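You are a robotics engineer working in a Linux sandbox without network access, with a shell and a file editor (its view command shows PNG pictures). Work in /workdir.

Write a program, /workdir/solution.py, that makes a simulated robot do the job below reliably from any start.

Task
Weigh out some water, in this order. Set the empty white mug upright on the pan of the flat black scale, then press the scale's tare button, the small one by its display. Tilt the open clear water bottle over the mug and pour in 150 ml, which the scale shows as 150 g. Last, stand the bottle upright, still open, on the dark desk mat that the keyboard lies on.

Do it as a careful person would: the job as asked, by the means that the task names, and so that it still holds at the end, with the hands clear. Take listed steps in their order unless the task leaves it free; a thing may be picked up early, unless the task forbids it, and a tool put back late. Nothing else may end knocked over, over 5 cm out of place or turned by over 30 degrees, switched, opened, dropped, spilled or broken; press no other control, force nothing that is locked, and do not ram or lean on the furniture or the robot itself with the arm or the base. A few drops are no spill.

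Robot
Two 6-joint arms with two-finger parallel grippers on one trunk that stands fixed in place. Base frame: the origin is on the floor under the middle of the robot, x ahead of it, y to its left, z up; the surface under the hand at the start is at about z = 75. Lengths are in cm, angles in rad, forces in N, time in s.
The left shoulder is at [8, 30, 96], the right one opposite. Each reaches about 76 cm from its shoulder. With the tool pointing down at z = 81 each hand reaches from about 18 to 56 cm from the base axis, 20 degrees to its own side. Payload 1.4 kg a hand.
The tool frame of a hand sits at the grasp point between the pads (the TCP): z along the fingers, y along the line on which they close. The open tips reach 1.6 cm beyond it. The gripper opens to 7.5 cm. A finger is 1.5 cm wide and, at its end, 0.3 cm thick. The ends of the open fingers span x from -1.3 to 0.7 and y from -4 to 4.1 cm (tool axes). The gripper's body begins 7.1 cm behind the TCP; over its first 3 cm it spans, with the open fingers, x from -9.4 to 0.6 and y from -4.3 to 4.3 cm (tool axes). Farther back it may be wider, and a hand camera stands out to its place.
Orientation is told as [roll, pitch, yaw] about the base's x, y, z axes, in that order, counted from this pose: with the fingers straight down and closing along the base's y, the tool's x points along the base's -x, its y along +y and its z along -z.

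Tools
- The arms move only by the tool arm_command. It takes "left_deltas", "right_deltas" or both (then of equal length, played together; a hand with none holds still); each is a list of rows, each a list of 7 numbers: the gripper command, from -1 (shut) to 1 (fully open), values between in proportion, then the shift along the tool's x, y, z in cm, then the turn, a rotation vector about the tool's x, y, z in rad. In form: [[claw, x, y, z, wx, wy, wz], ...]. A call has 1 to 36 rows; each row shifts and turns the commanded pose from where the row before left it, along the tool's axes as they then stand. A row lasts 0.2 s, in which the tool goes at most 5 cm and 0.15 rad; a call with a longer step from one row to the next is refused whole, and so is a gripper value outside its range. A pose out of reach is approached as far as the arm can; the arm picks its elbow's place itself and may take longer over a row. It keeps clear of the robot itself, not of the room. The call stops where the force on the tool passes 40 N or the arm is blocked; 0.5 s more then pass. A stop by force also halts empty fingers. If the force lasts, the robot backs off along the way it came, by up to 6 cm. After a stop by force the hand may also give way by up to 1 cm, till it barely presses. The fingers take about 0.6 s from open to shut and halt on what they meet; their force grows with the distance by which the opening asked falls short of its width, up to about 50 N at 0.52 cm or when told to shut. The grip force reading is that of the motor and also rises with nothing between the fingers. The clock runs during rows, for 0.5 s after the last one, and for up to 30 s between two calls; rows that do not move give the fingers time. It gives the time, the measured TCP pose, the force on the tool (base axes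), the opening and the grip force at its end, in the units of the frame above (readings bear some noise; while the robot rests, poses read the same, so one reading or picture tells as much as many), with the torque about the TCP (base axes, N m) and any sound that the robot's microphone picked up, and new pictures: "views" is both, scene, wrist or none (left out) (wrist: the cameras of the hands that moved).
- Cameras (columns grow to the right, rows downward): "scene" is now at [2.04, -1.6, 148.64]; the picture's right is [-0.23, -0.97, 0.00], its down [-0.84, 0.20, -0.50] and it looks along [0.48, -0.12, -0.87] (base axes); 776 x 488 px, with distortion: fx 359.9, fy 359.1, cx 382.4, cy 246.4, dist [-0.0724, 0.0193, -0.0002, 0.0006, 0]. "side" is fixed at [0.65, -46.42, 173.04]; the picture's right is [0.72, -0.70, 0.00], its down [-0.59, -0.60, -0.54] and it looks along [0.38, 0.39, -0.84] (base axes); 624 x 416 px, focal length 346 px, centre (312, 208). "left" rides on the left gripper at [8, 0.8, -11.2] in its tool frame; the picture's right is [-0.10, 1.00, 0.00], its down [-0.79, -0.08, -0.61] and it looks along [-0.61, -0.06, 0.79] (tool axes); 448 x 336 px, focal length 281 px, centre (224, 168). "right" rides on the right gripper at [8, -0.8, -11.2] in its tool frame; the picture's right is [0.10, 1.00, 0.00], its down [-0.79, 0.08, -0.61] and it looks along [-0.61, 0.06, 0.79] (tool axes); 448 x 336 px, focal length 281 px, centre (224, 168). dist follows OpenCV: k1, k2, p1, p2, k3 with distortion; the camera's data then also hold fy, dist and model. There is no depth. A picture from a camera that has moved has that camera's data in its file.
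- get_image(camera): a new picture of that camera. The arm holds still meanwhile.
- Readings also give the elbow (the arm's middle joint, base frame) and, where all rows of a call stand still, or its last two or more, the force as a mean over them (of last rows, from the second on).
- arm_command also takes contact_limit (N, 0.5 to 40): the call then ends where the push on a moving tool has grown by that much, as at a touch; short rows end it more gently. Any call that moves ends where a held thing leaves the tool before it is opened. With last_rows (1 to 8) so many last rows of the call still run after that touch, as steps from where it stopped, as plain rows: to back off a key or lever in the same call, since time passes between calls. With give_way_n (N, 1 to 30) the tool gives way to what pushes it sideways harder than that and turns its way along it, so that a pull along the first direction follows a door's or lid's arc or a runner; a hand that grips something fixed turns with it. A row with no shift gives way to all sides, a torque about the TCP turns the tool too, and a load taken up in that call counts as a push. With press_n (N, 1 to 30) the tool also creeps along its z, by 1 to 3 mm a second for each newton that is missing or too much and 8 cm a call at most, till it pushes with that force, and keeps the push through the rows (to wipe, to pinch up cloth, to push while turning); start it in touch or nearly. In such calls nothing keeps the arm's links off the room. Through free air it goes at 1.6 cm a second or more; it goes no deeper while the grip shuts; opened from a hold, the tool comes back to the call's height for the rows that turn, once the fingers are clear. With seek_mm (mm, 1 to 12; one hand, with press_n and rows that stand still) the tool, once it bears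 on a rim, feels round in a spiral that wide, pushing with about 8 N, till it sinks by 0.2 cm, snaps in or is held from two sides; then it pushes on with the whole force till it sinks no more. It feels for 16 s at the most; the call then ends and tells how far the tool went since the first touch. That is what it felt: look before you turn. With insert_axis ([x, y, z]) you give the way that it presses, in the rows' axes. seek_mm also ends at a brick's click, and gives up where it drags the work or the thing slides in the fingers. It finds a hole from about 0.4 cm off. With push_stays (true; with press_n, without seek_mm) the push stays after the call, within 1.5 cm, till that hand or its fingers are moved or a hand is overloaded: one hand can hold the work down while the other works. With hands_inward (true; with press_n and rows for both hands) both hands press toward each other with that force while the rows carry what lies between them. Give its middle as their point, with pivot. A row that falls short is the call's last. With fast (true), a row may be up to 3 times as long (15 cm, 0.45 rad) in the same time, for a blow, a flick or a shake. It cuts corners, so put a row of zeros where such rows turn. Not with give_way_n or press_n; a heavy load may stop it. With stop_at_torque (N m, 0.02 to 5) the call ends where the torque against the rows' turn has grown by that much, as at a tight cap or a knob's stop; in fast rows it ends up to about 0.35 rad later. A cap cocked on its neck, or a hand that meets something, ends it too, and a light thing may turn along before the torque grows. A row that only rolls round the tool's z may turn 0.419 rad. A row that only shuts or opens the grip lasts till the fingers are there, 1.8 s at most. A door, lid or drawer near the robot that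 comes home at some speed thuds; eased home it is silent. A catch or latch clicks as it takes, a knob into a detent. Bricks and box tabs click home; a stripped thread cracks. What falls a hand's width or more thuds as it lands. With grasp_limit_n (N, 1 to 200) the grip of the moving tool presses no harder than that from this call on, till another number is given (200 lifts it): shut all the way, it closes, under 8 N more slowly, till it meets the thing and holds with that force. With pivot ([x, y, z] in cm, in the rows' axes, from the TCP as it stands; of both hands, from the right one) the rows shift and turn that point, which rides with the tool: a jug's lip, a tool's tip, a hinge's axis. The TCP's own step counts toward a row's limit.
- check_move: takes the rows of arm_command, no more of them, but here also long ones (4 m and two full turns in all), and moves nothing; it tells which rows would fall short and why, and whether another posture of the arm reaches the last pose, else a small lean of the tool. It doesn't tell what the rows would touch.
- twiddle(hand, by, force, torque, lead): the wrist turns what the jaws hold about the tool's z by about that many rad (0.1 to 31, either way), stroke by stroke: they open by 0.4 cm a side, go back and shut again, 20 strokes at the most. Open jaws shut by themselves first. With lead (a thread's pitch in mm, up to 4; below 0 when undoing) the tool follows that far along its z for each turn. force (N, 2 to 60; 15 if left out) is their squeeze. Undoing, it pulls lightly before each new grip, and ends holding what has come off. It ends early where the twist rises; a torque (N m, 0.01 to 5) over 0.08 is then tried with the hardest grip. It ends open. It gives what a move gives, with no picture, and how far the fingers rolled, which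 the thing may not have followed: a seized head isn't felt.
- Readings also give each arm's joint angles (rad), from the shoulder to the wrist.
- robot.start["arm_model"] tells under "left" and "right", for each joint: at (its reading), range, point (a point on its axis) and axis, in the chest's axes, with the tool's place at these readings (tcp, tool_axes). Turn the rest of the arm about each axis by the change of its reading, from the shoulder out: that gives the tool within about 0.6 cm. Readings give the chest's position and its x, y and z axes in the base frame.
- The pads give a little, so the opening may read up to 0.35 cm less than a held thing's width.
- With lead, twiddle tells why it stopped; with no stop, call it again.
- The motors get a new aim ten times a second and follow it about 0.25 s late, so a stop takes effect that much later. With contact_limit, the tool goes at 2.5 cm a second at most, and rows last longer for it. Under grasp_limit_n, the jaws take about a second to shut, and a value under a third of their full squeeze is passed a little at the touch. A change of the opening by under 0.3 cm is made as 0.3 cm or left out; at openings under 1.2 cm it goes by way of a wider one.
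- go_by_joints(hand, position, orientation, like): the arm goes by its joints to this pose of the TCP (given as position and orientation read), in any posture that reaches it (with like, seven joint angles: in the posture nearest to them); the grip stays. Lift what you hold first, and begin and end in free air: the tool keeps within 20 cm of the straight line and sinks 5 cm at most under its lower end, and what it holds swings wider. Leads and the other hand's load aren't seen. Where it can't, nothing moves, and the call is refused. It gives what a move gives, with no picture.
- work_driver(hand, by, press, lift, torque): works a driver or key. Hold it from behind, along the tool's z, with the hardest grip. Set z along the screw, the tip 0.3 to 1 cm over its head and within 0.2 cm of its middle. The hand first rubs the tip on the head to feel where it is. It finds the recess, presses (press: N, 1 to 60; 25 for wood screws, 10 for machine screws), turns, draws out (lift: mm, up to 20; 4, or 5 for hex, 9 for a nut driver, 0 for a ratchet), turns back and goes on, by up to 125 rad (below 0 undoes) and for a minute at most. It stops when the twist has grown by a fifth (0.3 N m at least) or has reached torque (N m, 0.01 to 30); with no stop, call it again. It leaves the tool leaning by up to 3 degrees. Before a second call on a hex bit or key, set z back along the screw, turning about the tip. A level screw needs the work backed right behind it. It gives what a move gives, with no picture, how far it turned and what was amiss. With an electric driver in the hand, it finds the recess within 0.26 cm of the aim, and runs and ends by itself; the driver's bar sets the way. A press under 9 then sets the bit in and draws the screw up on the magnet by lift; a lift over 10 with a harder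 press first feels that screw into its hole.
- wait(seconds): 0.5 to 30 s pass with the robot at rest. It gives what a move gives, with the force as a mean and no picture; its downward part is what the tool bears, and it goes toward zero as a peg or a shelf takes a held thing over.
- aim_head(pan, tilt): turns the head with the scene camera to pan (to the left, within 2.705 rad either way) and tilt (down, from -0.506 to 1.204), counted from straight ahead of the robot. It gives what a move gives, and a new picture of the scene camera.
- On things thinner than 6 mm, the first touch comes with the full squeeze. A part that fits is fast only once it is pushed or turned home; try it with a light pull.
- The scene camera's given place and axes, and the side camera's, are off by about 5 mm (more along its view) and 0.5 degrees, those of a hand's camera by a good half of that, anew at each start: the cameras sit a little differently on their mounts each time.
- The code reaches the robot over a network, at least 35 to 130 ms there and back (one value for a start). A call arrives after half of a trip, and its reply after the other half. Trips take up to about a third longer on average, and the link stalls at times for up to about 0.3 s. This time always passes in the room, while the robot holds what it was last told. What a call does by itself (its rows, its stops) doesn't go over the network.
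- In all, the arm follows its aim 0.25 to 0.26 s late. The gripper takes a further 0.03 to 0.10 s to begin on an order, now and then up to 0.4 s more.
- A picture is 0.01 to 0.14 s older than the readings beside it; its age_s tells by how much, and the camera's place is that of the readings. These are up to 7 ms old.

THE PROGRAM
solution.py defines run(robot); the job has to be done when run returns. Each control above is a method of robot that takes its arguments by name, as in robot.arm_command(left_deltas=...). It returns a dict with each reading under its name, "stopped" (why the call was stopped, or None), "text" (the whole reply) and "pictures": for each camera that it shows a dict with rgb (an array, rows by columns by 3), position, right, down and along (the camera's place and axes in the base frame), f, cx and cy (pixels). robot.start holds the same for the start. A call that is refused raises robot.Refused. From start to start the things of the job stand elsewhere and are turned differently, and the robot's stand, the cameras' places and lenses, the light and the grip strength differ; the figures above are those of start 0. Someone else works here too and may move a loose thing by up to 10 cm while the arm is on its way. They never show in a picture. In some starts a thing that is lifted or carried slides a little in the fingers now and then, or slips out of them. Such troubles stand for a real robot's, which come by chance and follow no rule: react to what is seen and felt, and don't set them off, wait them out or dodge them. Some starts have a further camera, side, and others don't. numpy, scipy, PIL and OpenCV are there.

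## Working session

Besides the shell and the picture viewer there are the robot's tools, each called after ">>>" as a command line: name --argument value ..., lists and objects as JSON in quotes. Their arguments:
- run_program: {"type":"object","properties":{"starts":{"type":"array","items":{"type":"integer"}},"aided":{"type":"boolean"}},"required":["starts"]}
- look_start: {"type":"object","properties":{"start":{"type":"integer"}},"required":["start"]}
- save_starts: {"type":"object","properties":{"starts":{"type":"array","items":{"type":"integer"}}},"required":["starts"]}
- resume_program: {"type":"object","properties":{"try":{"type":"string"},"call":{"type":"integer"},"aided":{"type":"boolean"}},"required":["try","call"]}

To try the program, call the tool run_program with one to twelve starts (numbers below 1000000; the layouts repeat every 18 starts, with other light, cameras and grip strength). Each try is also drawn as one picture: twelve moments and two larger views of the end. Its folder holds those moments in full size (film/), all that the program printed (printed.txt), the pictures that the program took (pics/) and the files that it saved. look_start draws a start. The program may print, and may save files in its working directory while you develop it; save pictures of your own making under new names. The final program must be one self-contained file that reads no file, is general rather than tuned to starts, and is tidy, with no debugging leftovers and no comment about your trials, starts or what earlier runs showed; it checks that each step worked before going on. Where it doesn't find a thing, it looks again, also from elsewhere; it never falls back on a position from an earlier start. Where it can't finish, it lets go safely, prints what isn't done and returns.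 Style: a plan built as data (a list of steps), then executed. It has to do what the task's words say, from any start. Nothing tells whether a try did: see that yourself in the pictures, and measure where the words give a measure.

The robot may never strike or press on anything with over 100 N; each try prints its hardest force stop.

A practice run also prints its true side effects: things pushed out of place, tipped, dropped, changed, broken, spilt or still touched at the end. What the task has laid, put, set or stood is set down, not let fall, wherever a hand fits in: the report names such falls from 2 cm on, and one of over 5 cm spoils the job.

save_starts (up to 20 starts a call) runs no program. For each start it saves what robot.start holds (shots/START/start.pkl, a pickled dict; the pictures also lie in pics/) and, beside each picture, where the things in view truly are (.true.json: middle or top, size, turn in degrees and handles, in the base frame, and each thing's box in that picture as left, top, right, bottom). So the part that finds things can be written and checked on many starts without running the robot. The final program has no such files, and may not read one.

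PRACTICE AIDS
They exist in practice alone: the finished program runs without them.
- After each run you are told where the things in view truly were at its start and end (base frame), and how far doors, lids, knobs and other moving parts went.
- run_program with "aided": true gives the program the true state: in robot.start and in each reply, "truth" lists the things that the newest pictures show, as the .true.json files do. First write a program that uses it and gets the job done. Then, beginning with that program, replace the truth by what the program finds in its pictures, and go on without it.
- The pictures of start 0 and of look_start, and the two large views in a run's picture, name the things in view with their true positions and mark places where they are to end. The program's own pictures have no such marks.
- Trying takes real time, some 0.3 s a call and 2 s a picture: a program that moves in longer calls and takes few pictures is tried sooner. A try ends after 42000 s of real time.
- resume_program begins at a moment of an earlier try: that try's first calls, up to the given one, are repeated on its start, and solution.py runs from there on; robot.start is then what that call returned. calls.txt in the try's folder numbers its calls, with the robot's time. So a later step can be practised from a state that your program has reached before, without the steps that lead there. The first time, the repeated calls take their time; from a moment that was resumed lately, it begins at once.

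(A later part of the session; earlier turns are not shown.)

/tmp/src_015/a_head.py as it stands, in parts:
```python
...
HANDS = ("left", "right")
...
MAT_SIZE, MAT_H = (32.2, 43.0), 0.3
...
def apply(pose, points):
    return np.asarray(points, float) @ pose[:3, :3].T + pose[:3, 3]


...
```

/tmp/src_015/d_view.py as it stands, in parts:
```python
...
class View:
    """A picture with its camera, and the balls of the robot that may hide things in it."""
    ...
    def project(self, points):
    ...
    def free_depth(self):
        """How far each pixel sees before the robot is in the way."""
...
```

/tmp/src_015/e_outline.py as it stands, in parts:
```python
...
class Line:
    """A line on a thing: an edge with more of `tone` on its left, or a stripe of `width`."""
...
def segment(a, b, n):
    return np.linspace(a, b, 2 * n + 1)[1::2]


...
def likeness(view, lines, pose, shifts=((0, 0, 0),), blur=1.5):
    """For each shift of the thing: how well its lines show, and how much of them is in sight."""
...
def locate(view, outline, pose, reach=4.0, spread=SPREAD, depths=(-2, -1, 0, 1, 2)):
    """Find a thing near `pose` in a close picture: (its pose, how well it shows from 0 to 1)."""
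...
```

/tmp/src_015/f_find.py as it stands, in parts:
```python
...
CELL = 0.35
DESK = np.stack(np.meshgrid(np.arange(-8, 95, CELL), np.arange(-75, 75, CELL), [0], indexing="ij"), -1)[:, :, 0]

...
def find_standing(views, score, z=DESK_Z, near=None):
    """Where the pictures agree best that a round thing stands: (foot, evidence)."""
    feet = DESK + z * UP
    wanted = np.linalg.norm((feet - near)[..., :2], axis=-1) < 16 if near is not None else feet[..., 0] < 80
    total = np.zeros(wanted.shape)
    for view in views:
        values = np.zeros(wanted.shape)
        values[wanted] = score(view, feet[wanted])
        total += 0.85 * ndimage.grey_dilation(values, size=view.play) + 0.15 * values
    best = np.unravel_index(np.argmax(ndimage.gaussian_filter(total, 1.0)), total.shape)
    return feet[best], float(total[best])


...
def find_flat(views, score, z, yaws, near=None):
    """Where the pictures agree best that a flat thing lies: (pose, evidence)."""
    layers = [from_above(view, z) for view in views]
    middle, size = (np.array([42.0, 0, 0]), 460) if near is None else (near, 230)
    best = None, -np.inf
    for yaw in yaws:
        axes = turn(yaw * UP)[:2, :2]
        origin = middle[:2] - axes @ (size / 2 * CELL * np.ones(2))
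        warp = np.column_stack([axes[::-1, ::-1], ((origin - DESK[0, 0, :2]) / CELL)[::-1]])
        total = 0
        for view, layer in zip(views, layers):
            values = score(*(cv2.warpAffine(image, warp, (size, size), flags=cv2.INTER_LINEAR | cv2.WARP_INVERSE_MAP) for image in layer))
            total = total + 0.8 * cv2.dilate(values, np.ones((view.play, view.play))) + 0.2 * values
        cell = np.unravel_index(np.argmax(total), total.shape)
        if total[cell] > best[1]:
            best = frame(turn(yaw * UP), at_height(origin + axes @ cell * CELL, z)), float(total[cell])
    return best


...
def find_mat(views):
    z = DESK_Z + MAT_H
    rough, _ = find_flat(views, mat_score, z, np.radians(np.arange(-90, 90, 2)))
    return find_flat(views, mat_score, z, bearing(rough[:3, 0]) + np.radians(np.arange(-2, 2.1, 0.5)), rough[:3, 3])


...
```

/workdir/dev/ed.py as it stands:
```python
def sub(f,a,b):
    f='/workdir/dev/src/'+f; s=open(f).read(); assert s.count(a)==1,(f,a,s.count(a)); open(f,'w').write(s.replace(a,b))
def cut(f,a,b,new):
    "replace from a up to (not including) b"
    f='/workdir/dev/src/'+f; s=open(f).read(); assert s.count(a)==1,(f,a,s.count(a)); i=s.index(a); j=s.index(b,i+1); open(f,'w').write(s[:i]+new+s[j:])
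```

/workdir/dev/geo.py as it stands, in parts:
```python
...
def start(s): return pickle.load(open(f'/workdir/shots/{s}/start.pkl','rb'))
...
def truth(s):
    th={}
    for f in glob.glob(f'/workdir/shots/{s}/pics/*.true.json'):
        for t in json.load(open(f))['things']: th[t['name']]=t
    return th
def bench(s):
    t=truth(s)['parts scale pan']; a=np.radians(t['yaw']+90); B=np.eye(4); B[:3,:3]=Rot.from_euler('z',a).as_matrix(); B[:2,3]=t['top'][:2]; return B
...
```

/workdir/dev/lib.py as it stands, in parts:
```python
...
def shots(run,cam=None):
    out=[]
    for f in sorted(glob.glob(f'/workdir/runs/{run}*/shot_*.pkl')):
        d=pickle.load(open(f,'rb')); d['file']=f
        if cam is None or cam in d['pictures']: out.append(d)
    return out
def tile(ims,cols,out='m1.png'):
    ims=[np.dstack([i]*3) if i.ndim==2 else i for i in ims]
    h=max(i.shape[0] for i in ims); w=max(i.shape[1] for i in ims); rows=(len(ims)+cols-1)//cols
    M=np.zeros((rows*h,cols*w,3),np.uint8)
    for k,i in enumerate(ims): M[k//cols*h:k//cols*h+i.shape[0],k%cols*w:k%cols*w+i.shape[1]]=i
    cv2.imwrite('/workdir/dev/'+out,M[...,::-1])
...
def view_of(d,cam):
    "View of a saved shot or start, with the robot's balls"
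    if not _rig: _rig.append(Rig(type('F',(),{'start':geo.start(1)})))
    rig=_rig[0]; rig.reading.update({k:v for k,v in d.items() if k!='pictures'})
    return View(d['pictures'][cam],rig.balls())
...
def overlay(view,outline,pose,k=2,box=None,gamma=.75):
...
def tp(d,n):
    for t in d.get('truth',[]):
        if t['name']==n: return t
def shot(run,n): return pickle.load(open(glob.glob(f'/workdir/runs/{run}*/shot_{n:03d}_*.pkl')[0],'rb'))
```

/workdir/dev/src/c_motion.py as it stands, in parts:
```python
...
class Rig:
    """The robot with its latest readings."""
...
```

```bash
cd /workdir/dev; head -12 ../runs/016_start82/log.txt | cut -c1-200; echo; grep -v "find_" ../runs/016_start64/log.txt | cut -c1-175 | awk '/pick_bottle\/take/{f=1} f' | head -75
```

```text
#1 t2.2 survey/viewpoints/park/rise l n8 [40.13 30.02 99.86] F [-5.3 -0.2 -4.2] w 7.49 0.0 
#2 t4.5 survey/viewpoints/park/rise r n8 [ 39.91 -30.09  99.74] F [-1.9 -0.7 -2.5] w 7.49 0.0 
#3 t8.0 survey/viewpoints/park/raise_to/travel l n14 [ 19.81  47.85 117.44] F [4.5 0.  5.4] w 7.49 0.1 
#4 t11.4 survey/viewpoints/park/raise_to/travel r n14 [ 20.02 -47.88 117.39] F [2.7 0.6 3. ] w 7.49 0.2 
    find_flat display_score 2 [32.35 24.5  76.8 ] 1.7
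    find_flat mat_score 2 [ 32.04 -17.4   75.3 ] 0.62
    find_flat mat_score 2 [44.07 19.52 75.3 ] 0.67
    find_standing bottle_score 2 [17.2 51.7 75. ] 1.05
    find_standing mug_score 2 [54.3   7.95 75.  ] 1.6
FOUND missing [] scale (array([40.41, 31.55, 76.8 ]), 44) mug Mug(foot=array([54.3 ,  7.95, 75.  ]), handle=np.float64(2.0943951023931953)) bottle [17.2 51.7 75. ]
#7 t20.1 pick_mug/travel l n26 [51.7   5.35 90.74] F [ 2.9 -1.   1.4] w 4.19 0.0 
#8    locate mug_outline q 0.87 at [52.58  7.05 75.38] d [-1.72 -0.9   0.38] rot [-2.8  1.   0. ]

#87 t136.0 pick_bottle/take/grip l n2 [17.93 52.49 86.05] F [-1.5  0.7 -0.2] w 6.04 8.2 
#88    SLIDE bottle q 0.39 [0. 0. 0.] [0. 0. 0.] seat [-0.18  0.   -0.91]
#89 t138.1 pick_bottle/take/line l n6 [17.65 52.7  88.15] F [ 0.8  0.2 -8. ] w 6.04 8.6 
#90 t139.1 pick_bottle/take/line/settle l n2 [17.73 52.37 89.3 ] F [ 1.  -0.6 -5.9] w 6.04 8.1 
#91    SLIDE bottle q 0.38 [0. 0. 0.] [0. 0. 0.] seat [-0.18  0.   -0.91]
#92 t143.7 pour_water/carry_to l n19 [39.   44.31 88.4 ] F [-0.2  1.1 -4.3] w 6.04 8.8 
#93 t145.0 pour_water/carry_to/settle l n3 [38.77 43.45 88.03] F [ 0.2  0.8 -3.2] w 6.04 8.6 
#94 t145.8 pour_water/carry_to/settle l n1 [38.78 43.22 87.72] F [-1.7  0.3  1.4] w 6.04 8.0 
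#95    SLIDE bottle q 0.37 [0. 0. 0.] [0. 0. 0.] seat [-0.18  0.   -0.91]
#96    locate panel_outline q 0.98 at [38.85 30.91 76.25] d [ 1.6  -0.77 -0.55] rot [ 2.   0.5 -5.9]
#96    locate mug_outline q 0.86 at [40.1  30.5  76.85] d [ 0.45 -0.38  0.05] rot [1.6 3.3 0.1]
#96    READ 195 exp 0 true tilt 8
#97 t151.3 pour_water/swing l n20 [37.44 41.75 87.08] F [ 2.1  2.2 -4.6] w 6.04 9.8 
#98 t152.6 pour_water/swing/settle l n3 [38.22 42.2  87.49] F [ 1.7  1.  -2.4] w 6.04 9.3 
#99 t153.6 pour_water/swing/settle l n2 [38.6  42.48 87.93] F [-1.1  0.3 -4.7] w 6.04 9.5 
#100    SLIDE bottle q 0.27 [0. 0. 0.] [0. 0. 0.] seat [-0.18  0.   -0.91]
#101    locate ring_outline q 0.26 at [36.1  50.5  86.95] d [-1.82  0.81  2.51] rot [ 0.  -0.1  0. ]
#102 t155.6 pour_water/aim/take_post/travel r n5 [31.3  19.38 88.38] F [ 2.5  6.9 -1.2] w 7.5 0.0 
#103 t156.6 pour_water/aim/take_post/travel/settle r n2 [31.42 19.29 89.2 ] F [ 0.8 -0.1 -2.5] w 7.5 0.1 
#104    locate panel_outline q 1.00 at [39.49 31.17 75.45] d [ 2.24 -0.51 -1.35] rot [ 2.   1.7 -5.7]
#104    locate mug_outline q 0.35 at [40.49 30.71 76.16] d [ 0.84 -0.17 -0.64] rot [1.7 2.  0.2]
#104    READ 0 exp 0 true tilt 45
#105    SLIDE bottle q 0.32 [0. 0. 0.] [0. 0. 0.] seat [-0.18  0.   -0.91]
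#106    locate ring_outline q 0.23 at [35.22 50.26 83.95] d [-2.9   0.38  0.17] rot [ 0.1  0.  -0.1]
#107 t159.5 pour_water/aim/take_post/travel r n6 [28.57 18.34 97.81] F [ -1.9 -11.7  -3.2] w 7.5 0.1 
#108 t160.6 pour_water/aim/take_post/travel/settle r n2 [28.56 18.46 96.63] F [-0.6 -5.6 -1.2] w 7.5 0.0 
#109    locate panel_outline q 0.98 at [39.41 30.35 75.37] d [ 2.16 -1.33 -1.43] rot [ 0.6  1.1 -6.7]
#109    locate mug_outline q 0.56 at [40.19 30.15 76.01] d [ 0.54 -0.73 -0.79] rot [ 1.   2.3 -0.1]
#109    READ 0 exp 0 true tilt 45
#110    SLIDE bottle q 0.25 [0. 0. 0.] [0. 0. 0.] seat [-0.18  0.   -0.91]
#111    locate ring_outline q 0.29 at [38.84 50.23 84.98] d [0.95 0.77 1.32] rot [-0.2  0.3 -0. ]
#112 t166.9 pour_water/aim/take_post/travel r n23 [26.26 20.21 93.97] F [2.4 6.4 1. ] w 7.5 0.2 
#113 t167.9 pour_water/aim/take_post/travel/settle r n2 [26.4  20.18 94.87] F [ 1.9  4.1 -0.1] w 7.5 0.0 
#114    locate panel_outline q 0.98 at [39.1  30.62 75.38] d [ 1.85 -1.06 -1.42] rot [ 1.4  2.  -6.9]
#114    locate mug_outline q 0.65 at [39.42 30.49 76.25] d [-0.22 -0.4  -0.55] rot [0.7 2.6 0.1]
#114    READ 0 exp 0 true tilt 44
#115    SLIDE bottle q 0.26 [0. 0. 0.] [0. 0. 0.] seat [-0.18  0.   -0.91]
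#116    locate ring_outline q 0.15 at [36.74 50.63 84.35] d [-0.49  0.74  0.43] rot [ 0. -0. -0.]
TROUBLE <run_path>.Trouble: the bottle's mouth does not show over the mug
#117    SLIDE bottle q 0.30 [0. 0. 0.] [0. 0. 0.] seat [-0.18  0.   -0.91]
#118 t173.9 let_go/swing l n18 [40.27 43.93 88.5 ] F [-0.4 -0.2 -2.8] w 5.96 11.7 
#119 t175.1 let_go/swing/settle l n3 [38.8  43.3  87.76] F [ 0.2 -2.6 -0.8] w 5.94 11.4 
#120 t179.6 let_go/carry_to l n19 [17.98 52.75 87.8 ] F [ 1.9 -2.3 -2.5] w 5.94 11.2 
#121 t180.8 let_go/carry_to/settle l n3 [17.87 52.81 89.06] F [ 0.5  1.7 -5.4] w 5.94 11.0 
#122 t181.6 let_go/carry_to/settle l n1 [17.93 52.73 89.57] F [-1.8  3.7 -6.5] w 5.94 11.5 
#123    SLIDE bottle q 0.40 [0. 0. 0.] [0. 0. 0.] seat [-0.18  0.   -0.91]
#124 t184.3 let_go/lower l n8 [17.89 52.49 86.28] F [ 1.5 -1.7  0.3] w 5.94 11.1 
#125 t185.7 let_go/lower l n4 [18.16 52.67 86.24] F [-0.1 -4.1  3. ] w 5.94 10.8 
#126 t186.9 let_go/release/grip l n2 [18.15 52.72 86.25] F [-0.6 -1.   1. ] w 7.5 0.0 
#127 t189.6 let_go/release/line l n10 [10.82 55.48 86.08] F [ 2.5 -2.4  0.8] w 7.5 0.1 
#128 t193.4 survey/viewpoints/park/rise l n30 [11.57 60.08 95.1 ] F [-0.3  2.1 -0.9] w 7.5 0.1 
   TEXT ['left hand out of reach, approached as far as the arm can: row 16 (row 16: joint 4 at its end (1 is at the shoulder); short by 0.5 cm and 0.07 rad)']
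TROUBLE <run_path>.Trouble: the left hand did not get where it should
#129 t196.7 survey/viewpoints/park/rise l n21 [11.95 62.08 98.53] F [-2.9  4.6 -0.5] w 7.5 0.1 
   TEXT ['left hand out of reach, approached as far as the arm can: row 13 (row 13: joint 4 at its end (1 is at the shoulder); short by 0.4 cm and 0.035 rad)']
TROUBLE <run_path>.Trouble: the left hand did not get where it should
#130 t197.8 survey/viewpoints/park/rise l n6 [12.08 62.02 99.13] F [-1.   3.4 -0.7] w 7.5 0.1 
   TEXT ['left hand out of reach, approached as far as the arm can: row 2 (row 2: joint 4 at its end (1 is at the shoulder); short by 1.4 cm and 0.0 rad)']
TROUBLE <run_path>.Trouble: the left hand did not get where it should
#131 t200.8 survey/viewpoints/park/rise l n15 [ 12.52  62.24 100.89] F [-2.5  3.4 -0.9] w 7.5 0.0 
   TEXT ['left hand out of reach, approached as far as the arm can: row 12 (row 12: joint 4 at its end (1 is at the shoulder); short by 1.1 cm and 0.052 rad)']
TROUBLE <run_path>.Trouble: the left hand did not get where it should
#132 t201.8 survey/viewpoints/park/rise l n5 [ 12.67  62.17 101.41] F [-1.7  3.2 -1.2] w 7.5 0.0 
   TEXT ['left hand out of reach, approached as far as the arm can: row 2 (row 2: joint 4 at its end (1 is at the shoulder); short by 1.1 cm and 0.0 rad)']
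TROUBLE <run_path>.Trouble: the left hand did not get where it should
#133 t204.5 survey/viewpoints/park/rise l n12 [ 12.9   62.59 103.18] F [-4.9  4.9 -0.1] w 7.5 0.0 
   TEXT ['left hand out of reach, approached as far as the arm can: row 10 (row 10: joint 4 at its end (1 is at the shoulder); short by 0.7 cm and 0.07 rad)']
#134 t205.5 survey/viewpoints/park/rise/settle l n4 [ 12.97  62.58 103.39] F [-1.4  1.7 -2.2] w 7.5 0.1 
   TEXT ['left hand out of reach, approached as far as the arm can: row 2 (row 2: joint 4 at its end (1 is at the shoulder); short by 0.8 cm and 0.017 rad)']
#135 t206.6 survey/viewpoints/park/rise/settle l n3 [ 13.06  62.46 103.87] F [-1.4  0.7 -1.9] w 7.5 0.0 
   TEXT ['left hand out of reach, approached as far as the arm can: row 2 (row 2: joint 4 at its end (1 is at the shoulder); short by 1.2 cm and 0.035 rad)']
#136 t207.6 survey/viewpoints/park/rise/settle l n3 [ 13.13  62.33 104.1 ] F [-0.1 -0.9 -2.6] w 7.5 0.0 
   TEXT ['left hand out of reach, approached as far as the arm can: row 2 (row 2: joint 4 at its end (1 is at the shoulder); short by 1.0 cm and 0.035 rad)']
#137 t209.4 survey/viewpoints/park/rise r n6 [ 26.55  20.08 103.17] F [-4.1 -6.2 -3.1] w 7.5 0.0 
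#138 t210.6 survey/viewpoints/park/rise/settle r n2 [ 26.56  20.15 102.36] F [-0.6  0.6  0.8] w 7.5 0.0 
```

View /workdir/runs/016_start64/film.png

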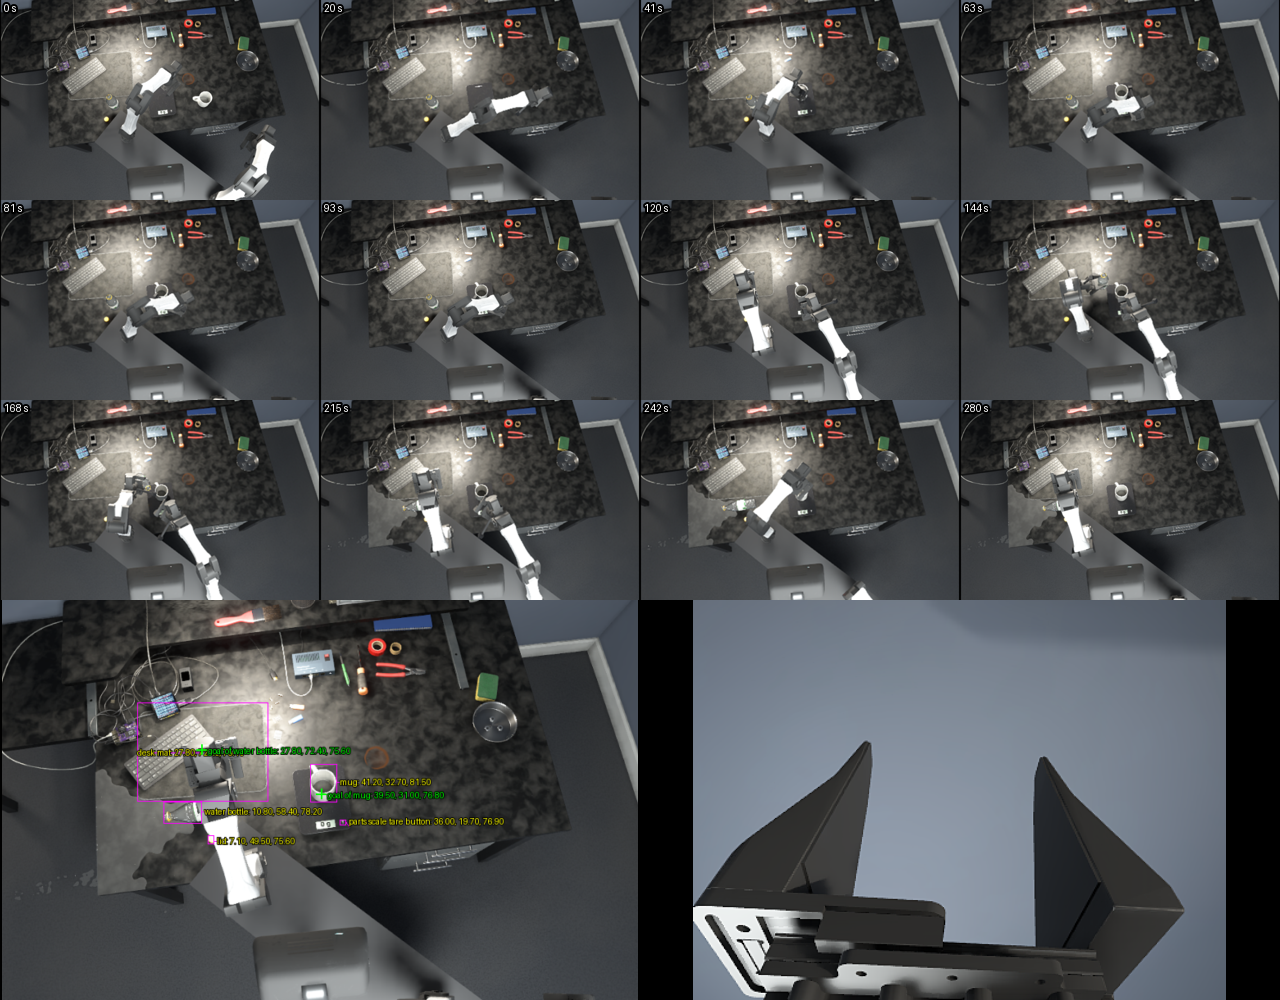

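```bash
cd /workdir/dev; cat src/e_outline.py; cat > t29.py <<'E'
from lib import *
run=sys.argv[1]; ims=[]
for f in sorted(glob.glob(f'/workdir/runs/{run}/held_*.pkl')):
    n=int(f[-7:-4]); name,p,found,q=pickle.load(open(f,'rb'))
    if name!='held_bottle_outline': continue
    d=shot(run,n); t=tp(d,'water bottle'); print(n,round(q,2),t and (t['tilt'],t['centre']),end=' | ')
    if n in map(int,sys.argv[2:]):
        v=View(d['pictures']['left']); v.pose=Rig(type('F',(),{'start':geo.start(10)})).hands['left'].camera
        ims.append(overlay(v,held_bottle_outline,found,1))
for n in (101,111): ims.append(shot(run,n)['pictures']['right']['rgb'])
tile(ims,3)
E
python3 t29.py 016_start64 88 95 100 123
```

```text
# ---------------------------------------------------------------- outlines of things

# How far a thing may be from where it is expected: cm along and rad about each axis.
SPREAD = (2, 2, 2, 0.06, 0.06, 0.06)
PANEL_SPREAD = (2, 2, 2, 0.06, 0.06, 0.12)
HELD_SPREAD = (2, 0.2, 2, 0.02, 0.2, 0.02)      # in the tool frame, between the pads


@dataclass
class Line:
    """A line on a thing: an edge with more of `tone` on its left, or a stripe of `width`."""
    points: np.ndarray
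    tone: str
    contrast: float
    width: float = 0.0
    either_side: bool = False

    def trace(self, view, points):
        """Where these points of it show, its left-hand normals there, and the pixels to a cm."""
        pixels = view.project(points)
        along = unit(np.gradient(pixels, axis=-2) + 1e-9)
        return pixels, along[..., ::-1] * (1, -1), view.focal[0] / np.maximum(view.depth(points), 2)

    def response(self, view, pixels, normals, scale, blur):
        """How much these pixels look like the line; 1 is as it should be."""
        image = view.tones[self.tone]
        across = normals * np.maximum(self.width * scale + 0.5 * blur, blur)[..., None]
        left, right = sample(image, pixels + across), sample(image, pixels - across)
        if self.width:
            return (sample(image, pixels) - np.maximum(left, right)) / self.contrast
        return (abs(left - right) if self.either_side else left - right) / self.contrast


def arc(radius, z, middle, half, n):
    angles = np.asarray(middle)[..., None] + np.asarray(half)[..., None] * np.linspace(-1 + 1 / n, 1 - 1 / n, n)
    return np.stack([radius * np.cos(angles), radius * np.sin(angles), z + 0 * angles], -1)


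def flanks(radius, low, high, facing, half, n):
    """The two sides of an upright cylinder as they show."""
    heights = np.linspace(low, high, n)[:, None] * UP
    return arc(radius, 0, facing + half, 0, 1) + heights, arc(radius, 0, facing - half, 0, 1) + heights[::-1]


def near_side(eye, radius):
    """Middle and half width of the part of an upright cylinder that faces the eye."""
    return np.arctan2(eye[..., 1], eye[..., 0]), np.arccos(np.minimum(radius / np.hypot(eye[..., 0], eye[..., 1]), 1))


def mug_shadow(eye, n=7):
    facing, half = near_side(eye, MUG_R)
    rounds = arc(MUG_R, MUG_H - 0.2, facing + np.pi, np.pi - half, 2 * n), arc(MUG_R - 0.15, 0.2, facing, half, n)
    return [Line(points, "light", 0.5) for points in (*rounds, *flanks(MUG_R, 1, MUG_H - 1, facing, half, n))]


def mug_outline(eye):
    facing, half = near_side(eye, MUG_R)
    return [*mug_shadow(eye, 10), Line(arc(MUG_R - 0.5, MUG_H - 0.1, facing, -np.pi, 36), "light", 0.15),
            Line(arc(MUG_R - 0.05, MUG_H - 0.2, facing, half, 14), "light", 0.12)]


def ring_outline(eye):
    facing, _ = near_side(eye, RING_R)
    return [Line(arc(RING_R, RING_H, facing, 1.7, 14), "yellow", 0.12, 0.6),
            Line(arc(RING_R - 0.15, RING_H, facing + np.pi, 1.4, 4), "yellow", 0.12, 0.6)]


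def label_outline(eye):
    facing, half = near_side(eye, LABEL_R)
    low, high = LABEL
    return [Line(arc(LABEL_R, low, facing, 0.9 * half, 14), "green", 0.22),
            Line(arc(LABEL_R, high, facing, -0.9 * half, 10), "light", 0.25),
            *(Line(p, "green", 0.2) for p in flanks(LABEL_R, low + 0.1, low + 0.35, facing, half, 3)),
            *(Line(p, "light", 0.35, either_side=True) for p in flanks(LABEL_R, low + 0.8, high - 0.3, facing, half, 7))]


def bottle_outline(eye):
    return ring_outline(eye) + label_outline(eye)


def held_bottle_outline(eye):
    """The label from close by, where the thin green line along its top shows too."""
    facing, half = near_side(eye, LABEL_R)
    return [*label_outline(eye), Line(arc(LABEL_R, LABEL[1] + 0.1, facing, 0.85 * half, 10), "green", 0.1, 0.25)]


def segment(a, b, n):
    return np.linspace(a, b, 2 * n + 1)[1::2]


def panel_outline(eye):
    """The scale's display and the T on its tare button."""
    corners = DISPLAY + np.array([(1, 1, 0), (-1, 1, 0), (-1, -1, 0), (1, -1, 0), (1, 1, 0)]) * (*DISPLAY_SIZE, 0) / 2
    sides = [Line(segment(a, b, n), "light", 0.6) for a, b, n in zip(corners, corners[1:], (7, 12, 7, 12))]
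    strokes = ((0.36, -0.35, 0), (0.36, 0.35, 0)), ((0.2, 0, 0), (-0.45, 0, 0))
    return sides + [Line(BUTTON + segment(a, b, 4), "light", 0.4, 0.22) for a, b in strokes]


def scale_outline(eye):
    return [*panel_outline(eye), Line(LOGO + segment((0, -2, 0), (0, 2, 0), 8), "light", 0.3, 0.6)]


def likeness(view, lines, pose, shifts=((0, 0, 0),), blur=1.5):
    """For each shift of the thing: how well its lines show, and how much of them is in sight."""
    values, seen = [], []
    for line in lines:
        points = apply(pose, line.points) + np.asarray(shifts)[:, None]
        pixels, normals, scale = line.trace(view, points)
        values.append(np.clip(line.response(view, pixels, normals, scale, blur), -0.5, 1))
        seen.append(view.shows(points, pixels))
    values, seen = np.hstack(values), np.hstack(seen)
    return (values * seen).sum(1) / np.maximum(seen.sum(1), 1), seen.mean(1)


def lines_of(outline, view, pose):
    return outline(apply(np.linalg.inv(pose), view.eye))


def search(view, outline, pose, reach, depths=(-2, -1, 0, 1, 2), count=4):
    """The shifts of a thing, within `reach` across the line of sight, that fit the picture best."""
    lines = lines_of(outline, view, pose)
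    middle = apply(pose, np.vstack([line.points for line in lines]).mean(0))
    ray, step = unit(middle - view.eye), 3.5 * max(view.depth(middle), 8) / view.focal[0]
    right = unit(np.cross(view.pose[:3, 1], ray))
    ticks = np.arange(-(reach // step), reach // step + 1) * step
    grid = np.stack(np.meshgrid(ticks, ticks, depths, indexing="ij"), -1)
    shifts = grid.reshape(-1, 3) @ np.array([right, np.cross(ray, right), ray])
    value, seen = likeness(view, lines, pose, shifts, 3.0)
    score = ((value - 0.2) * seen - 0.01 * np.linalg.norm(shifts, axis=1)).reshape(grid.shape[:3])
    peaks = np.flatnonzero(score == ndimage.maximum_filter(score, 3))
    return shifts[peaks[np.argsort(-score.flat[peaks])[:count]]]


def refine(view, outline, pose, spread, shift=(0, 0, 0)):
    """Draw the lines onto the picture.  `spread` is how far `pose` may be off."""
    pivot = apply(pose, np.vstack([line.points for line in lines_of(outline, view, pose)]).mean(0))

    def moved(x):
        return frame(turn(x[3:]), pivot + x[:3]) @ shifted(pose, -pivot)

    x, prior = np.concatenate([shift, np.zeros(3)]), np.diag(1 / np.square(spread))
    for reach in (6, 4, 3, 2):
        now, offsets, rows = moved(x), np.arange(-reach, reach + 0.1, 0.25)[:, None], []
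        nudged = [moved(x + 1e-3 * axis) for axis in np.eye(6)]
        for line in lines_of(outline, view, now):
            points = apply(now, line.points)
            pixels, normals, scale = line.trace(view, points)
            response = line.response(view, pixels + offsets[..., None] * normals, normals, scale, 1.2)
            best = np.argmax(response * np.exp(-0.4 * (offsets / reach) ** 2), 0)
            weight = np.clip(response[best, np.arange(len(best))], 0, 1) * (abs(offsets[best, 0]) < reach)
            slopes = [((view.project(apply(p, line.points)) - pixels) * normals).sum(1) / 1e-3 for p in nudged]
            rows.append(np.column_stack([*slopes, offsets[best, 0], weight * view.shows(points, pixels)]))
        rows = np.vstack(rows)
        slopes, gaps, step = rows[:, :6], rows[:, 6], np.zeros(6)
        for _ in range(5):
            weights = 0.4 * rows[:, 7] / (1 + ((gaps - slopes @ step) / (0.35 * reach)) ** 2)
            step = np.linalg.solve(slopes.T * weights @ slopes + prior, slopes.T @ (weights * gaps) - prior @ x)
        x = x + step
    return moved(x)


def locate(view, outline, pose, reach=4.0, spread=SPREAD, depths=(-2, -1, 0, 1, 2)):
    """Find a thing near `pose` in a close picture: (its pose, how well it shows from 0 to 1)."""
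    def quality(found):
        value, seen = likeness(view, lines_of(outline, view, found), found)
        return float(value[0] * min(1, 0.4 + seen[0]) * (seen[0] > 0.25))

    fits = [refine(view, outline, pose, spread, shift) for shift in search(view, outline, pose, reach, depths)]
    best = max(fits, key=quality)
    return best, quality(best)
88 0.39 (0, [17.2, 51.3, 85.7]) | 91 0.38 (0, [17.0, 51.2, 88.8]) | 95 0.37 (8, [38.2, 42.5, 87.7]) | 100 0.27 (45, [37.5, 42.2, 88.3]) | 105 0.32 (45, [37.5, 42.2, 88.3]) | 110 0.25 (45, [37.5, 42.2, 88.3]) | 115 0.26 (44, [37.6, 42.2, 88.4]) | 117 0.3 (44, [37.6, 42.2, 88.4]) | 123 0.4 (25, [16.8, 51.7, 88.9]) | 
```

View /workdir/dev/m1.png

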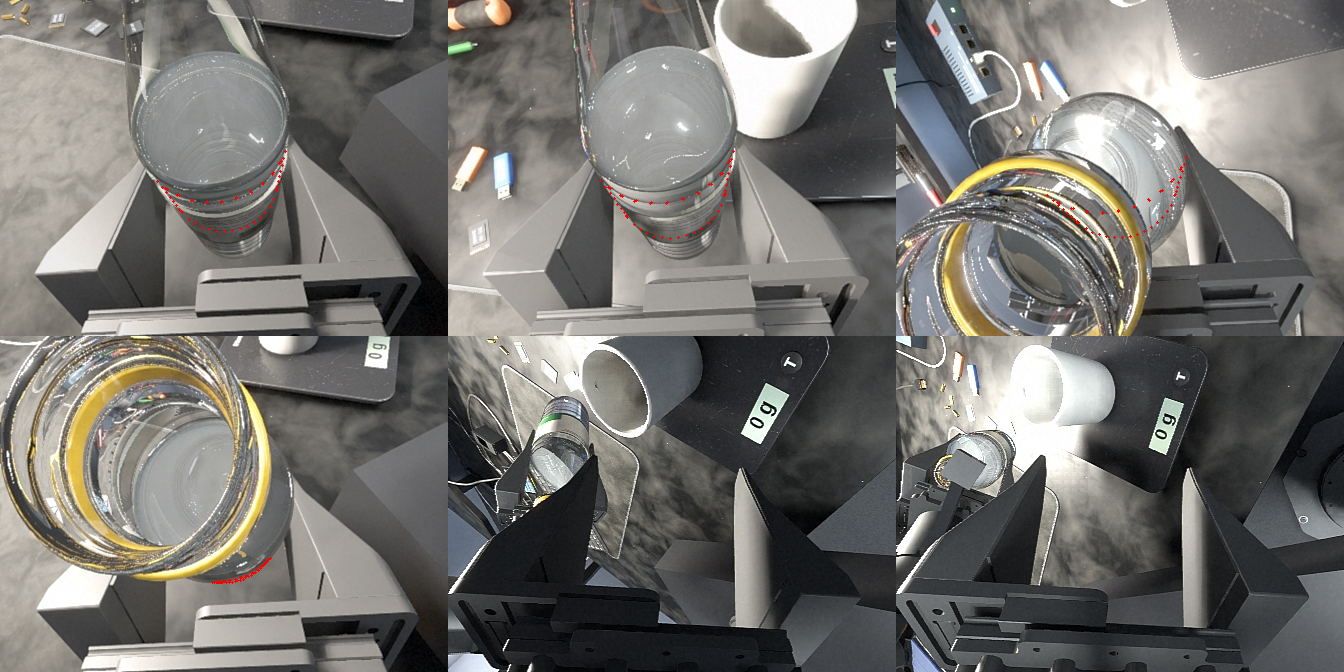

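```bash
cd /workdir/dev; cat src/d_view.py; cat > t30.py <<'E'
from lib import *
ims=[]
for run in sys.argv[1:]:
  S=shots(run)[:2]
  for d in S:
    cam=next(iter(d['pictures']))
    if cam in HANDS: continue
    v=view_of(d,cam); ims.append((255*(v.rgb/255.)**.7).astype(np.uint8))
tile(ims,2)
E
python3 t30.py 016_start82 016_start64; head -12 ../runs/016_start64/log.txt | grep find_;  head -12 ../runs/016_start46/log.txt | grep find_
```

```text
# ---------------------------------------------------------------- pictures

class View:
    """A picture with its camera, and the balls of the robot that may hide things in it."""

    def __init__(self, picture, balls=(), play=5):
        self.play = play            # over how many cells of the desk the camera may err
        self.rgb, self.balls = np.ascontiguousarray(picture["rgb"]), np.reshape(balls, (-1, 4))
        self.pose = frame(np.column_stack([picture[k] for k in ("right", "down", "along")]), picture["position"])
        self.focal = np.array([picture["f"], picture.get("fy", picture["f"])])
        self.centre = np.array([picture["cx"], picture["cy"]]) - 0.5
        self.dist = np.array(picture.get("dist", np.zeros(5)), float)

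    @property
    def eye(self):
        return self.pose[:3, 3]

    def depth(self, points):
        return (np.asarray(points, float) - self.eye) @ self.pose[:3, 2]

    def project(self, points):
        local = (np.asarray(points, float) - self.eye) @ self.pose[:3, :3]
        x, y = np.moveaxis(local[..., :2] / np.maximum(local[..., 2:], 1e-3), -1, 0)
        k1, k2, p1, p2, _ = self.dist
        r2 = np.minimum(x * x + y * y, 3)
        gain = 1 + k1 * r2 + k2 * r2 * r2
        bent = [x * gain + 2 * p1 * x * y + p2 * (r2 + 2 * x * x), y * gain + p1 * (r2 + 2 * y * y) + 2 * p2 * x * y]
        return np.stack(bent, -1) * self.focal + self.centre

    @cached_property
    def tones(self):
        """Brightness, as it is and against the surroundings, and how green and how yellow each pixel is."""
        red, green, blue = cv2.split(cv2.GaussianBlur(self.rgb.astype(np.float32), (0, 0), 0.7))
        grey = (red + green + blue) / 3
        return {"grey": grey, "light": grey / (cv2.GaussianBlur(grey, (0, 0), 7) + 12),
                "white": np.minimum(np.minimum(red, green), blue),
                "green": (green - np.maximum(red, blue)) / (grey + 25),
                "yellow": (np.minimum(red, green) - blue) / (grey + 25)}

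    @cached_property
    def free_depth(self):
        """How far each pixel sees before the robot is in the way."""
        image = np.full(self.rgb.shape[:2], 1e3, np.float32)
        depths, pixels = self.depth(self.balls[:, :3]), self.project(self.balls[:, :3])
        for k in np.argsort(-depths):
            if depths[k] > 2 * self.balls[k, 3]:
                radius = self.focal[0] * self.balls[k, 3] / depths[k]
                cv2.circle(image, tuple(map(int, pixels[k])), int(radius) + 1, float(depths[k]), -1)
        image[:2], image[-2:], image[:, :2], image[:, -2:] = 0, 0, 0, 0
        return image

    def inside(self, pixels):
        return ((pixels >= 0) & (pixels < self.rgb.shape[1::-1])).all(-1)

    def shows(self, points, pixels=None):
        depth = self.depth(points)
        pixels = self.project(points) if pixels is None else pixels
        return (depth > 2) & (sample(self.free_depth, pixels, cv2.INTER_NEAREST) > depth)

    def at(self, tone, points):
        return sample(self.tones[tone], self.project(points))


def sample(image, pixels, how=cv2.INTER_LINEAR):
    """The values of an image at an array of pixels."""
    flat = np.clip(pixels, -1e4, 1e4).astype(np.float32).reshape(-1, 2)
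    rows = np.resize(flat, (len(flat) // 1024 + 1, 1024, 2))
    values = cv2.remap(image, rows, None, how, borderMode=cv2.BORDER_REPLICATE)
    return values.reshape(-1)[:len(flat)].reshape(pixels.shape[:-1])
    find_flat display_score 2 [32.35 23.51 76.8 ] 2.0
    find_flat mat_score 2 [28.2  72.35 75.3 ] 0.82
    find_flat mat_score 2 [28.2  72.35 75.3 ] 0.83
    find_standing bottle_score 2 [17.9  50.65 75.  ] 1.0
    find_standing mug_score 2 [54.3   7.25 75.  ] 1.26
    find_flat display_score 2 [32.6  23.26 76.8 ] 2.0
    find_flat mat_score 2 [28.2  72.35 75.3 ] 0.78
    find_flat mat_score 2 [27.94 72.11 75.3 ] 0.81
    find_standing bottle_score 2 [17.55 50.3  75.  ] 1.21
    find_standing mug_score 2 [54.3  6.9 75. ] 1.31
```

View /workdir/dev/m1.png

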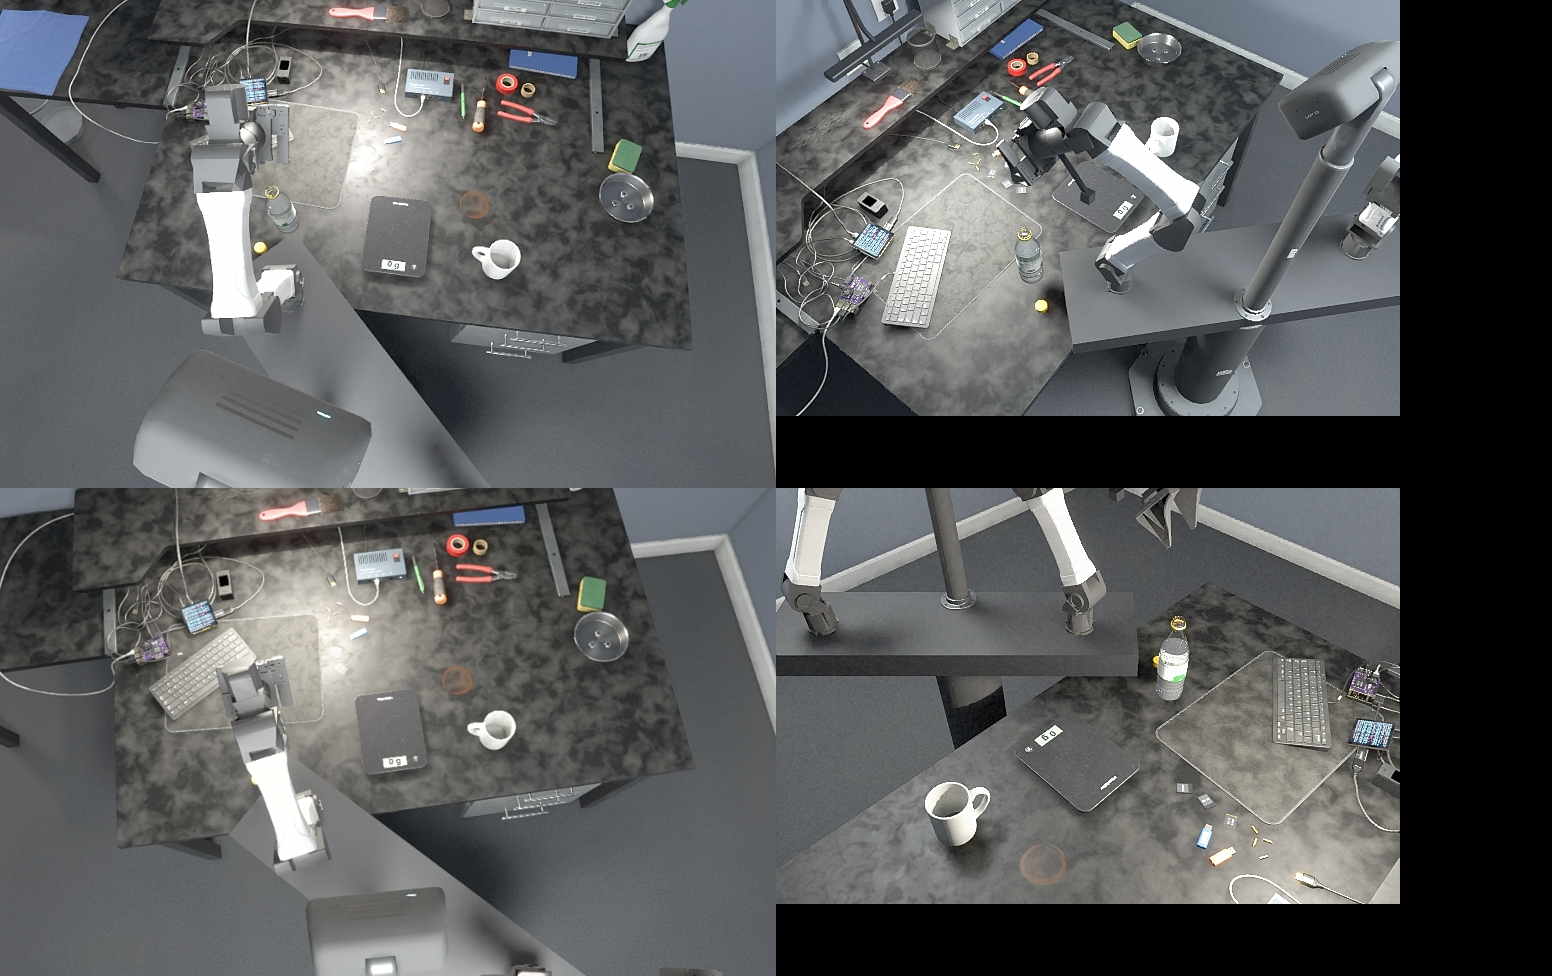

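```bash
cd /workdir/dev; python3 - <<'E'
from ed import *
sub('f_find.py','np.arange(-8, 95, CELL), np.arange(-75, 75, CELL)','np.arange(-20, 105, CELL), np.arange(-102, 102, CELL)')
sub('f_find.py','(np.array([42.0, 0, 0]), 460)','(np.array([40.0, 0, 0]), 600)')
sub('f_find.py','''    wanted = np.linalg.norm((feet - near)[..., :2], axis=-1) < 16 if near is not None else feet[..., 0] < 80
''','''    middle, radius = ((36, 0, z), 75) if near is None else (near, 16)
    wanted = (np.linalg.norm((feet - middle)[..., :2], axis=-1) < radius) & (abs(feet[..., 0] - 36) < 44)
''')
E
cat > t31.py <<'E'
from lib import *
import lib
def mat_outline(eye):
    a,b=np.array(MAT_SIZE)/2-0.2
    return [Line(segment(p,q,24),"light",0.1,0.6) for s in(-1,1) for p,q in(((s*a,2-b,0),(s*a,b-2,0)),((2-a,s*b,0),(a-2,s*b,0)))]
def sides(v,pose):
    f,q=locate(v,mat_outline,pose,1.5,(1.5,1.5,.05,.002,.002,.03),(0,))
    return np.array([np.prod(likeness(v,[l],f)) for l in mat_outline(None)])
sets=[]
for r in sorted(glob.glob('/workdir/runs/01[2-6]_*')):
    run=os.path.basename(r); s=int(run.split('start')[1])
    fs=sorted(glob.glob(r+'/shot_*.pkl'))[:2]; S=[pickle.load(open(f,'rb')) for f in fs]
    V=[view_of(d,c) for d in S for c in d['pictures'] if c not in HANDS]; sets.append((run,s,V))
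for run,s,V in sets[int(sys.argv[1])::2]:
  T=geo.truth(s%18)['desk mat']['centre']
  for v,nm in zip(V,('scene','side')):
    t=time.process_time(); mat,e=find_mat([v]); err=np.linalg.norm(mat[:2,3]-T[:2]); t=time.process_time()-t
    # best false one: hide the true mat
    w=View.__new__(View); w.__dict__.update({k:x for k,x in v.__dict__.items()}); fd=v.free_depth.copy()
    B=geo.bench(s%18); P=apply(B,np.array([(21.1+i*20,37.5+j*25,75.3) for i,j in((1,1),(1,-1),(-1,-1),(-1,1))]))
    cv2.fillConvexPoly(fd,v.project(P).round().astype(np.int32),0); w.__dict__['free_depth']=fd
    fm,fe=find_mat([w])
    print(run,nm,f'err {err:.0f} e {e:.2f}',sides(v,mat),f'false {fe:.2f}',sides(w,fm),flush=True)
E
export OMP_NUM_THREADS=1 OPENBLAS_NUM_THREADS=1; (python3 t31.py 0 > /tmp/a.txt 2>&1 & python3 t31.py 1 > /tmp/b.txt 2>&1; wait); cat /tmp/a.txt /tmp/b.txt | sed 's/_start/ /' | cut -c1-150
```

```text
012 0 scene err 1 e 0.68 [0.63 0.1  0.79 0.29] false 0.43 [-0.09  0.03  0.96 -0.17]
012 0 side err 0 e 0.59 [ 0.95 -0.09  0.71  0.15] false 0.47 [ 0.34  0.12 -0.38  0.88]
012 2 scene err 1 e 0.66 [0.98 0.97 0.03 0.35] false 0.53 [-0.1   0.87  0.04  0.34]
012 2 side err 1 e 0.79 [1.   1.   0.38 0.04] false 0.54 [0.   0.74 0.19 0.32]
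012 8 scene err 1 e 0.67 [0.97 0.28 0.33 0.19] false 0.36 [ 0.03  0.   -0.15  0.46]
012 8 side err 0 e 0.77 [1.   1.   0.37 0.02] false 0.51 [ 0.12  0.42 -0.04 -0.36]
013 11 scene err 1 e 0.68 [1.   0.61 0.16 0.22] false 0.40 [ 0.13  0.2  -0.21  0.09]
013 11 side err 0 e 0.87 [1.   1.   0.67 0.02] false 0.47 [ 0.16 -0.16 -0.38  1.  ]
014 12 scene err 2 e 0.71 [ 1.    0.49 -0.03 -0.15] false 0.40 [ 0.21  0.65 -0.25  0.  ]
014 12 side err 1 e 0.91 [1.   1.   0.67 0.24] false 0.38 [0.16 0.62 0.   0.18]
014 14 scene err 1 e 0.70 [1.   0.5  0.27 0.13] false 0.47 [ 0.1  -0.21 -0.28  0.16]
014 14 side err 1 e 0.76 [1.   1.   0.62 0.07] false 0.47 [ 0.12 -0.05  0.29  0.31]
014 16 scene err 2 e 0.67 [0.99 0.19 0.03 0.14] false 0.46 [ 0.17 -0.19 -0.23 -0.05]
014 16 side err 1 e 0.90 [1.   1.   0.82 0.19] false 0.38 [0.31 0.53 0.   0.32]
015 37 scene err 1 e 0.76 [1.   0.54 0.33 0.26] false 0.46 [0.04 0.12 0.03 0.13]
015 37 side err 2 e 0.64 [ 0.34  1.    0.58 -0.04] false 0.38 [-0.01  0.57  0.12  0.  ]
015 40 scene err 1 e 0.74 [0.94 0.51 0.38 0.21] false 0.46 [ 0.09  0.   -0.17  0.04]
015 40 side err 1 e 0.73 [0.41 0.99 0.56 0.17] false 0.38 [ 0.04 -0.34 -0.15 -0.05]
015 42 scene err 1 e 0.65 [0.57 0.4  0.78 0.2 ] false 0.52 [ 0.57 -0.14 -0.23  0.42]
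015 42 side err 0 e 0.76 [1.  1.  0.5 0.1] false 0.42 [-0.02  0.23 -0.15 -0.16]
016 46 scene err 1 e 0.48 [0.44 0.18 0.38 0.18] false 0.44 [ 0.04  0.71  0.17 -0.31]
016 46 side err 1 e 0.87 [1.   1.   0.67 0.17] false 0.36 [-0.   -0.01  0.36  0.07]
016 82 scene err 63 e 0.48 [ 0.06 -0.28  0.55  0.88] false 0.48 [ 0.04  0.25  0.72 -0.11]
016 82 side err 1 e 0.73 [ 0.28  1.    0.61 -0.01] false 0.51 [ 0.81  0.08  0.32 -0.03]
012 11 scene err 1 e 0.68 [1.   0.61 0.16 0.22] false 0.40 [ 0.1   0.2  -0.21  0.1 ]
012 11 side err 0 e 0.87 [1.   1.   0.67 0.01] false 0.47 [ 0.12 -0.21 -0.38  0.99]
012 7 scene err 0 e 0.80 [ 1.    0.98  0.26 -0.1 ] false 0.44 [-0.05  0.42  0.17  0.26]
012 7 side err 0 e 0.80 [ 1.    1.    0.54 -0.  ] false 0.56 [-0.09  0.44  0.19  0.55]
012 9 scene err 2 e 0.78 [ 1.    0.84  0.47 -0.11] false 0.47 [ 0.08 -0.04  0.15  0.55]
012 9 side err 0 e 0.65 [ 0.67  0.42  0.48 -0.07] false 0.42 [-0.03  0.51  0.16  0.19]
014 11 scene err 1 e 0.68 [1.   0.61 0.16 0.22] false 0.40 [ 0.13  0.2  -0.21  0.09]
014 11 side err 0 e 0.87 [1.   1.   0.67 0.02] false 0.47 [ 0.16 -0.16 -0.38  1.  ]
014 13 scene err 1 e 0.62 [ 1.    0.56 -0.18 -0.18] false 0.51 [ 0.6   0.03 -0.04  0.02]
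014 13 side err 1 e 0.73 [1.   1.   0.34 0.02] false 0.55 [ 0.07 -0.37  0.33  0.57]
014 15 scene err 1 e 0.68 [1.   0.33 0.17 0.09] false 0.38 [-0.07 -0.13 -0.17  0.31]
014 15 side err 0 e 0.93 [1.   0.77 0.58 0.17] false 0.37 [ 0.04  0.01 -0.13  0.21]
014 17 scene err 1 e 0.67 [ 1.    0.92 -0.05  0.28] false 0.52 [ 0.22 -0.1   0.91  0.14]
014 17 side err 0 e 0.89 [1.   0.9  0.78 0.21] false 0.38 [ 0.43 -0.13 -0.24  0.83]
015 39 scene err 0 e 0.74 [1.   0.93 0.15 0.31] false 0.41 [ 0.21 -0.09 -0.33  0.16]
015 39 side err 1 e 0.78 [1.   1.   0.54 0.03] false 0.40 [-0.05  0.16  0.12  0.  ]
015 41 scene err 1 e 0.76 [1.  0.6 0.4 0.3] false 0.44 [0.18 0.04 0.   0.  ]
015 41 side err 1 e 0.79 [0.99 1.   0.42 0.29] false 0.51 [-0.34  0.45  0.46 -0.05]
015 46 scene err 1 e 0.48 [0.48 0.18 0.37 0.18] false 0.44 [ 0.04  0.71  0.16 -0.32]
015 46 side err 1 e 0.87 [1.   1.   0.67 0.17] false 0.36 [ 0.   -0.02  0.36  0.08]
016 64 scene err 0 e 0.53 [ 0.62 -0.12  0.44  0.25] false 0.45 [ 0.05  0.77  0.09 -0.3 ]
016 64 side err 0 e 0.93 [1.   1.   0.69 0.35] false 0.35 [-0.03  0.68  0.36 -0.14]
```

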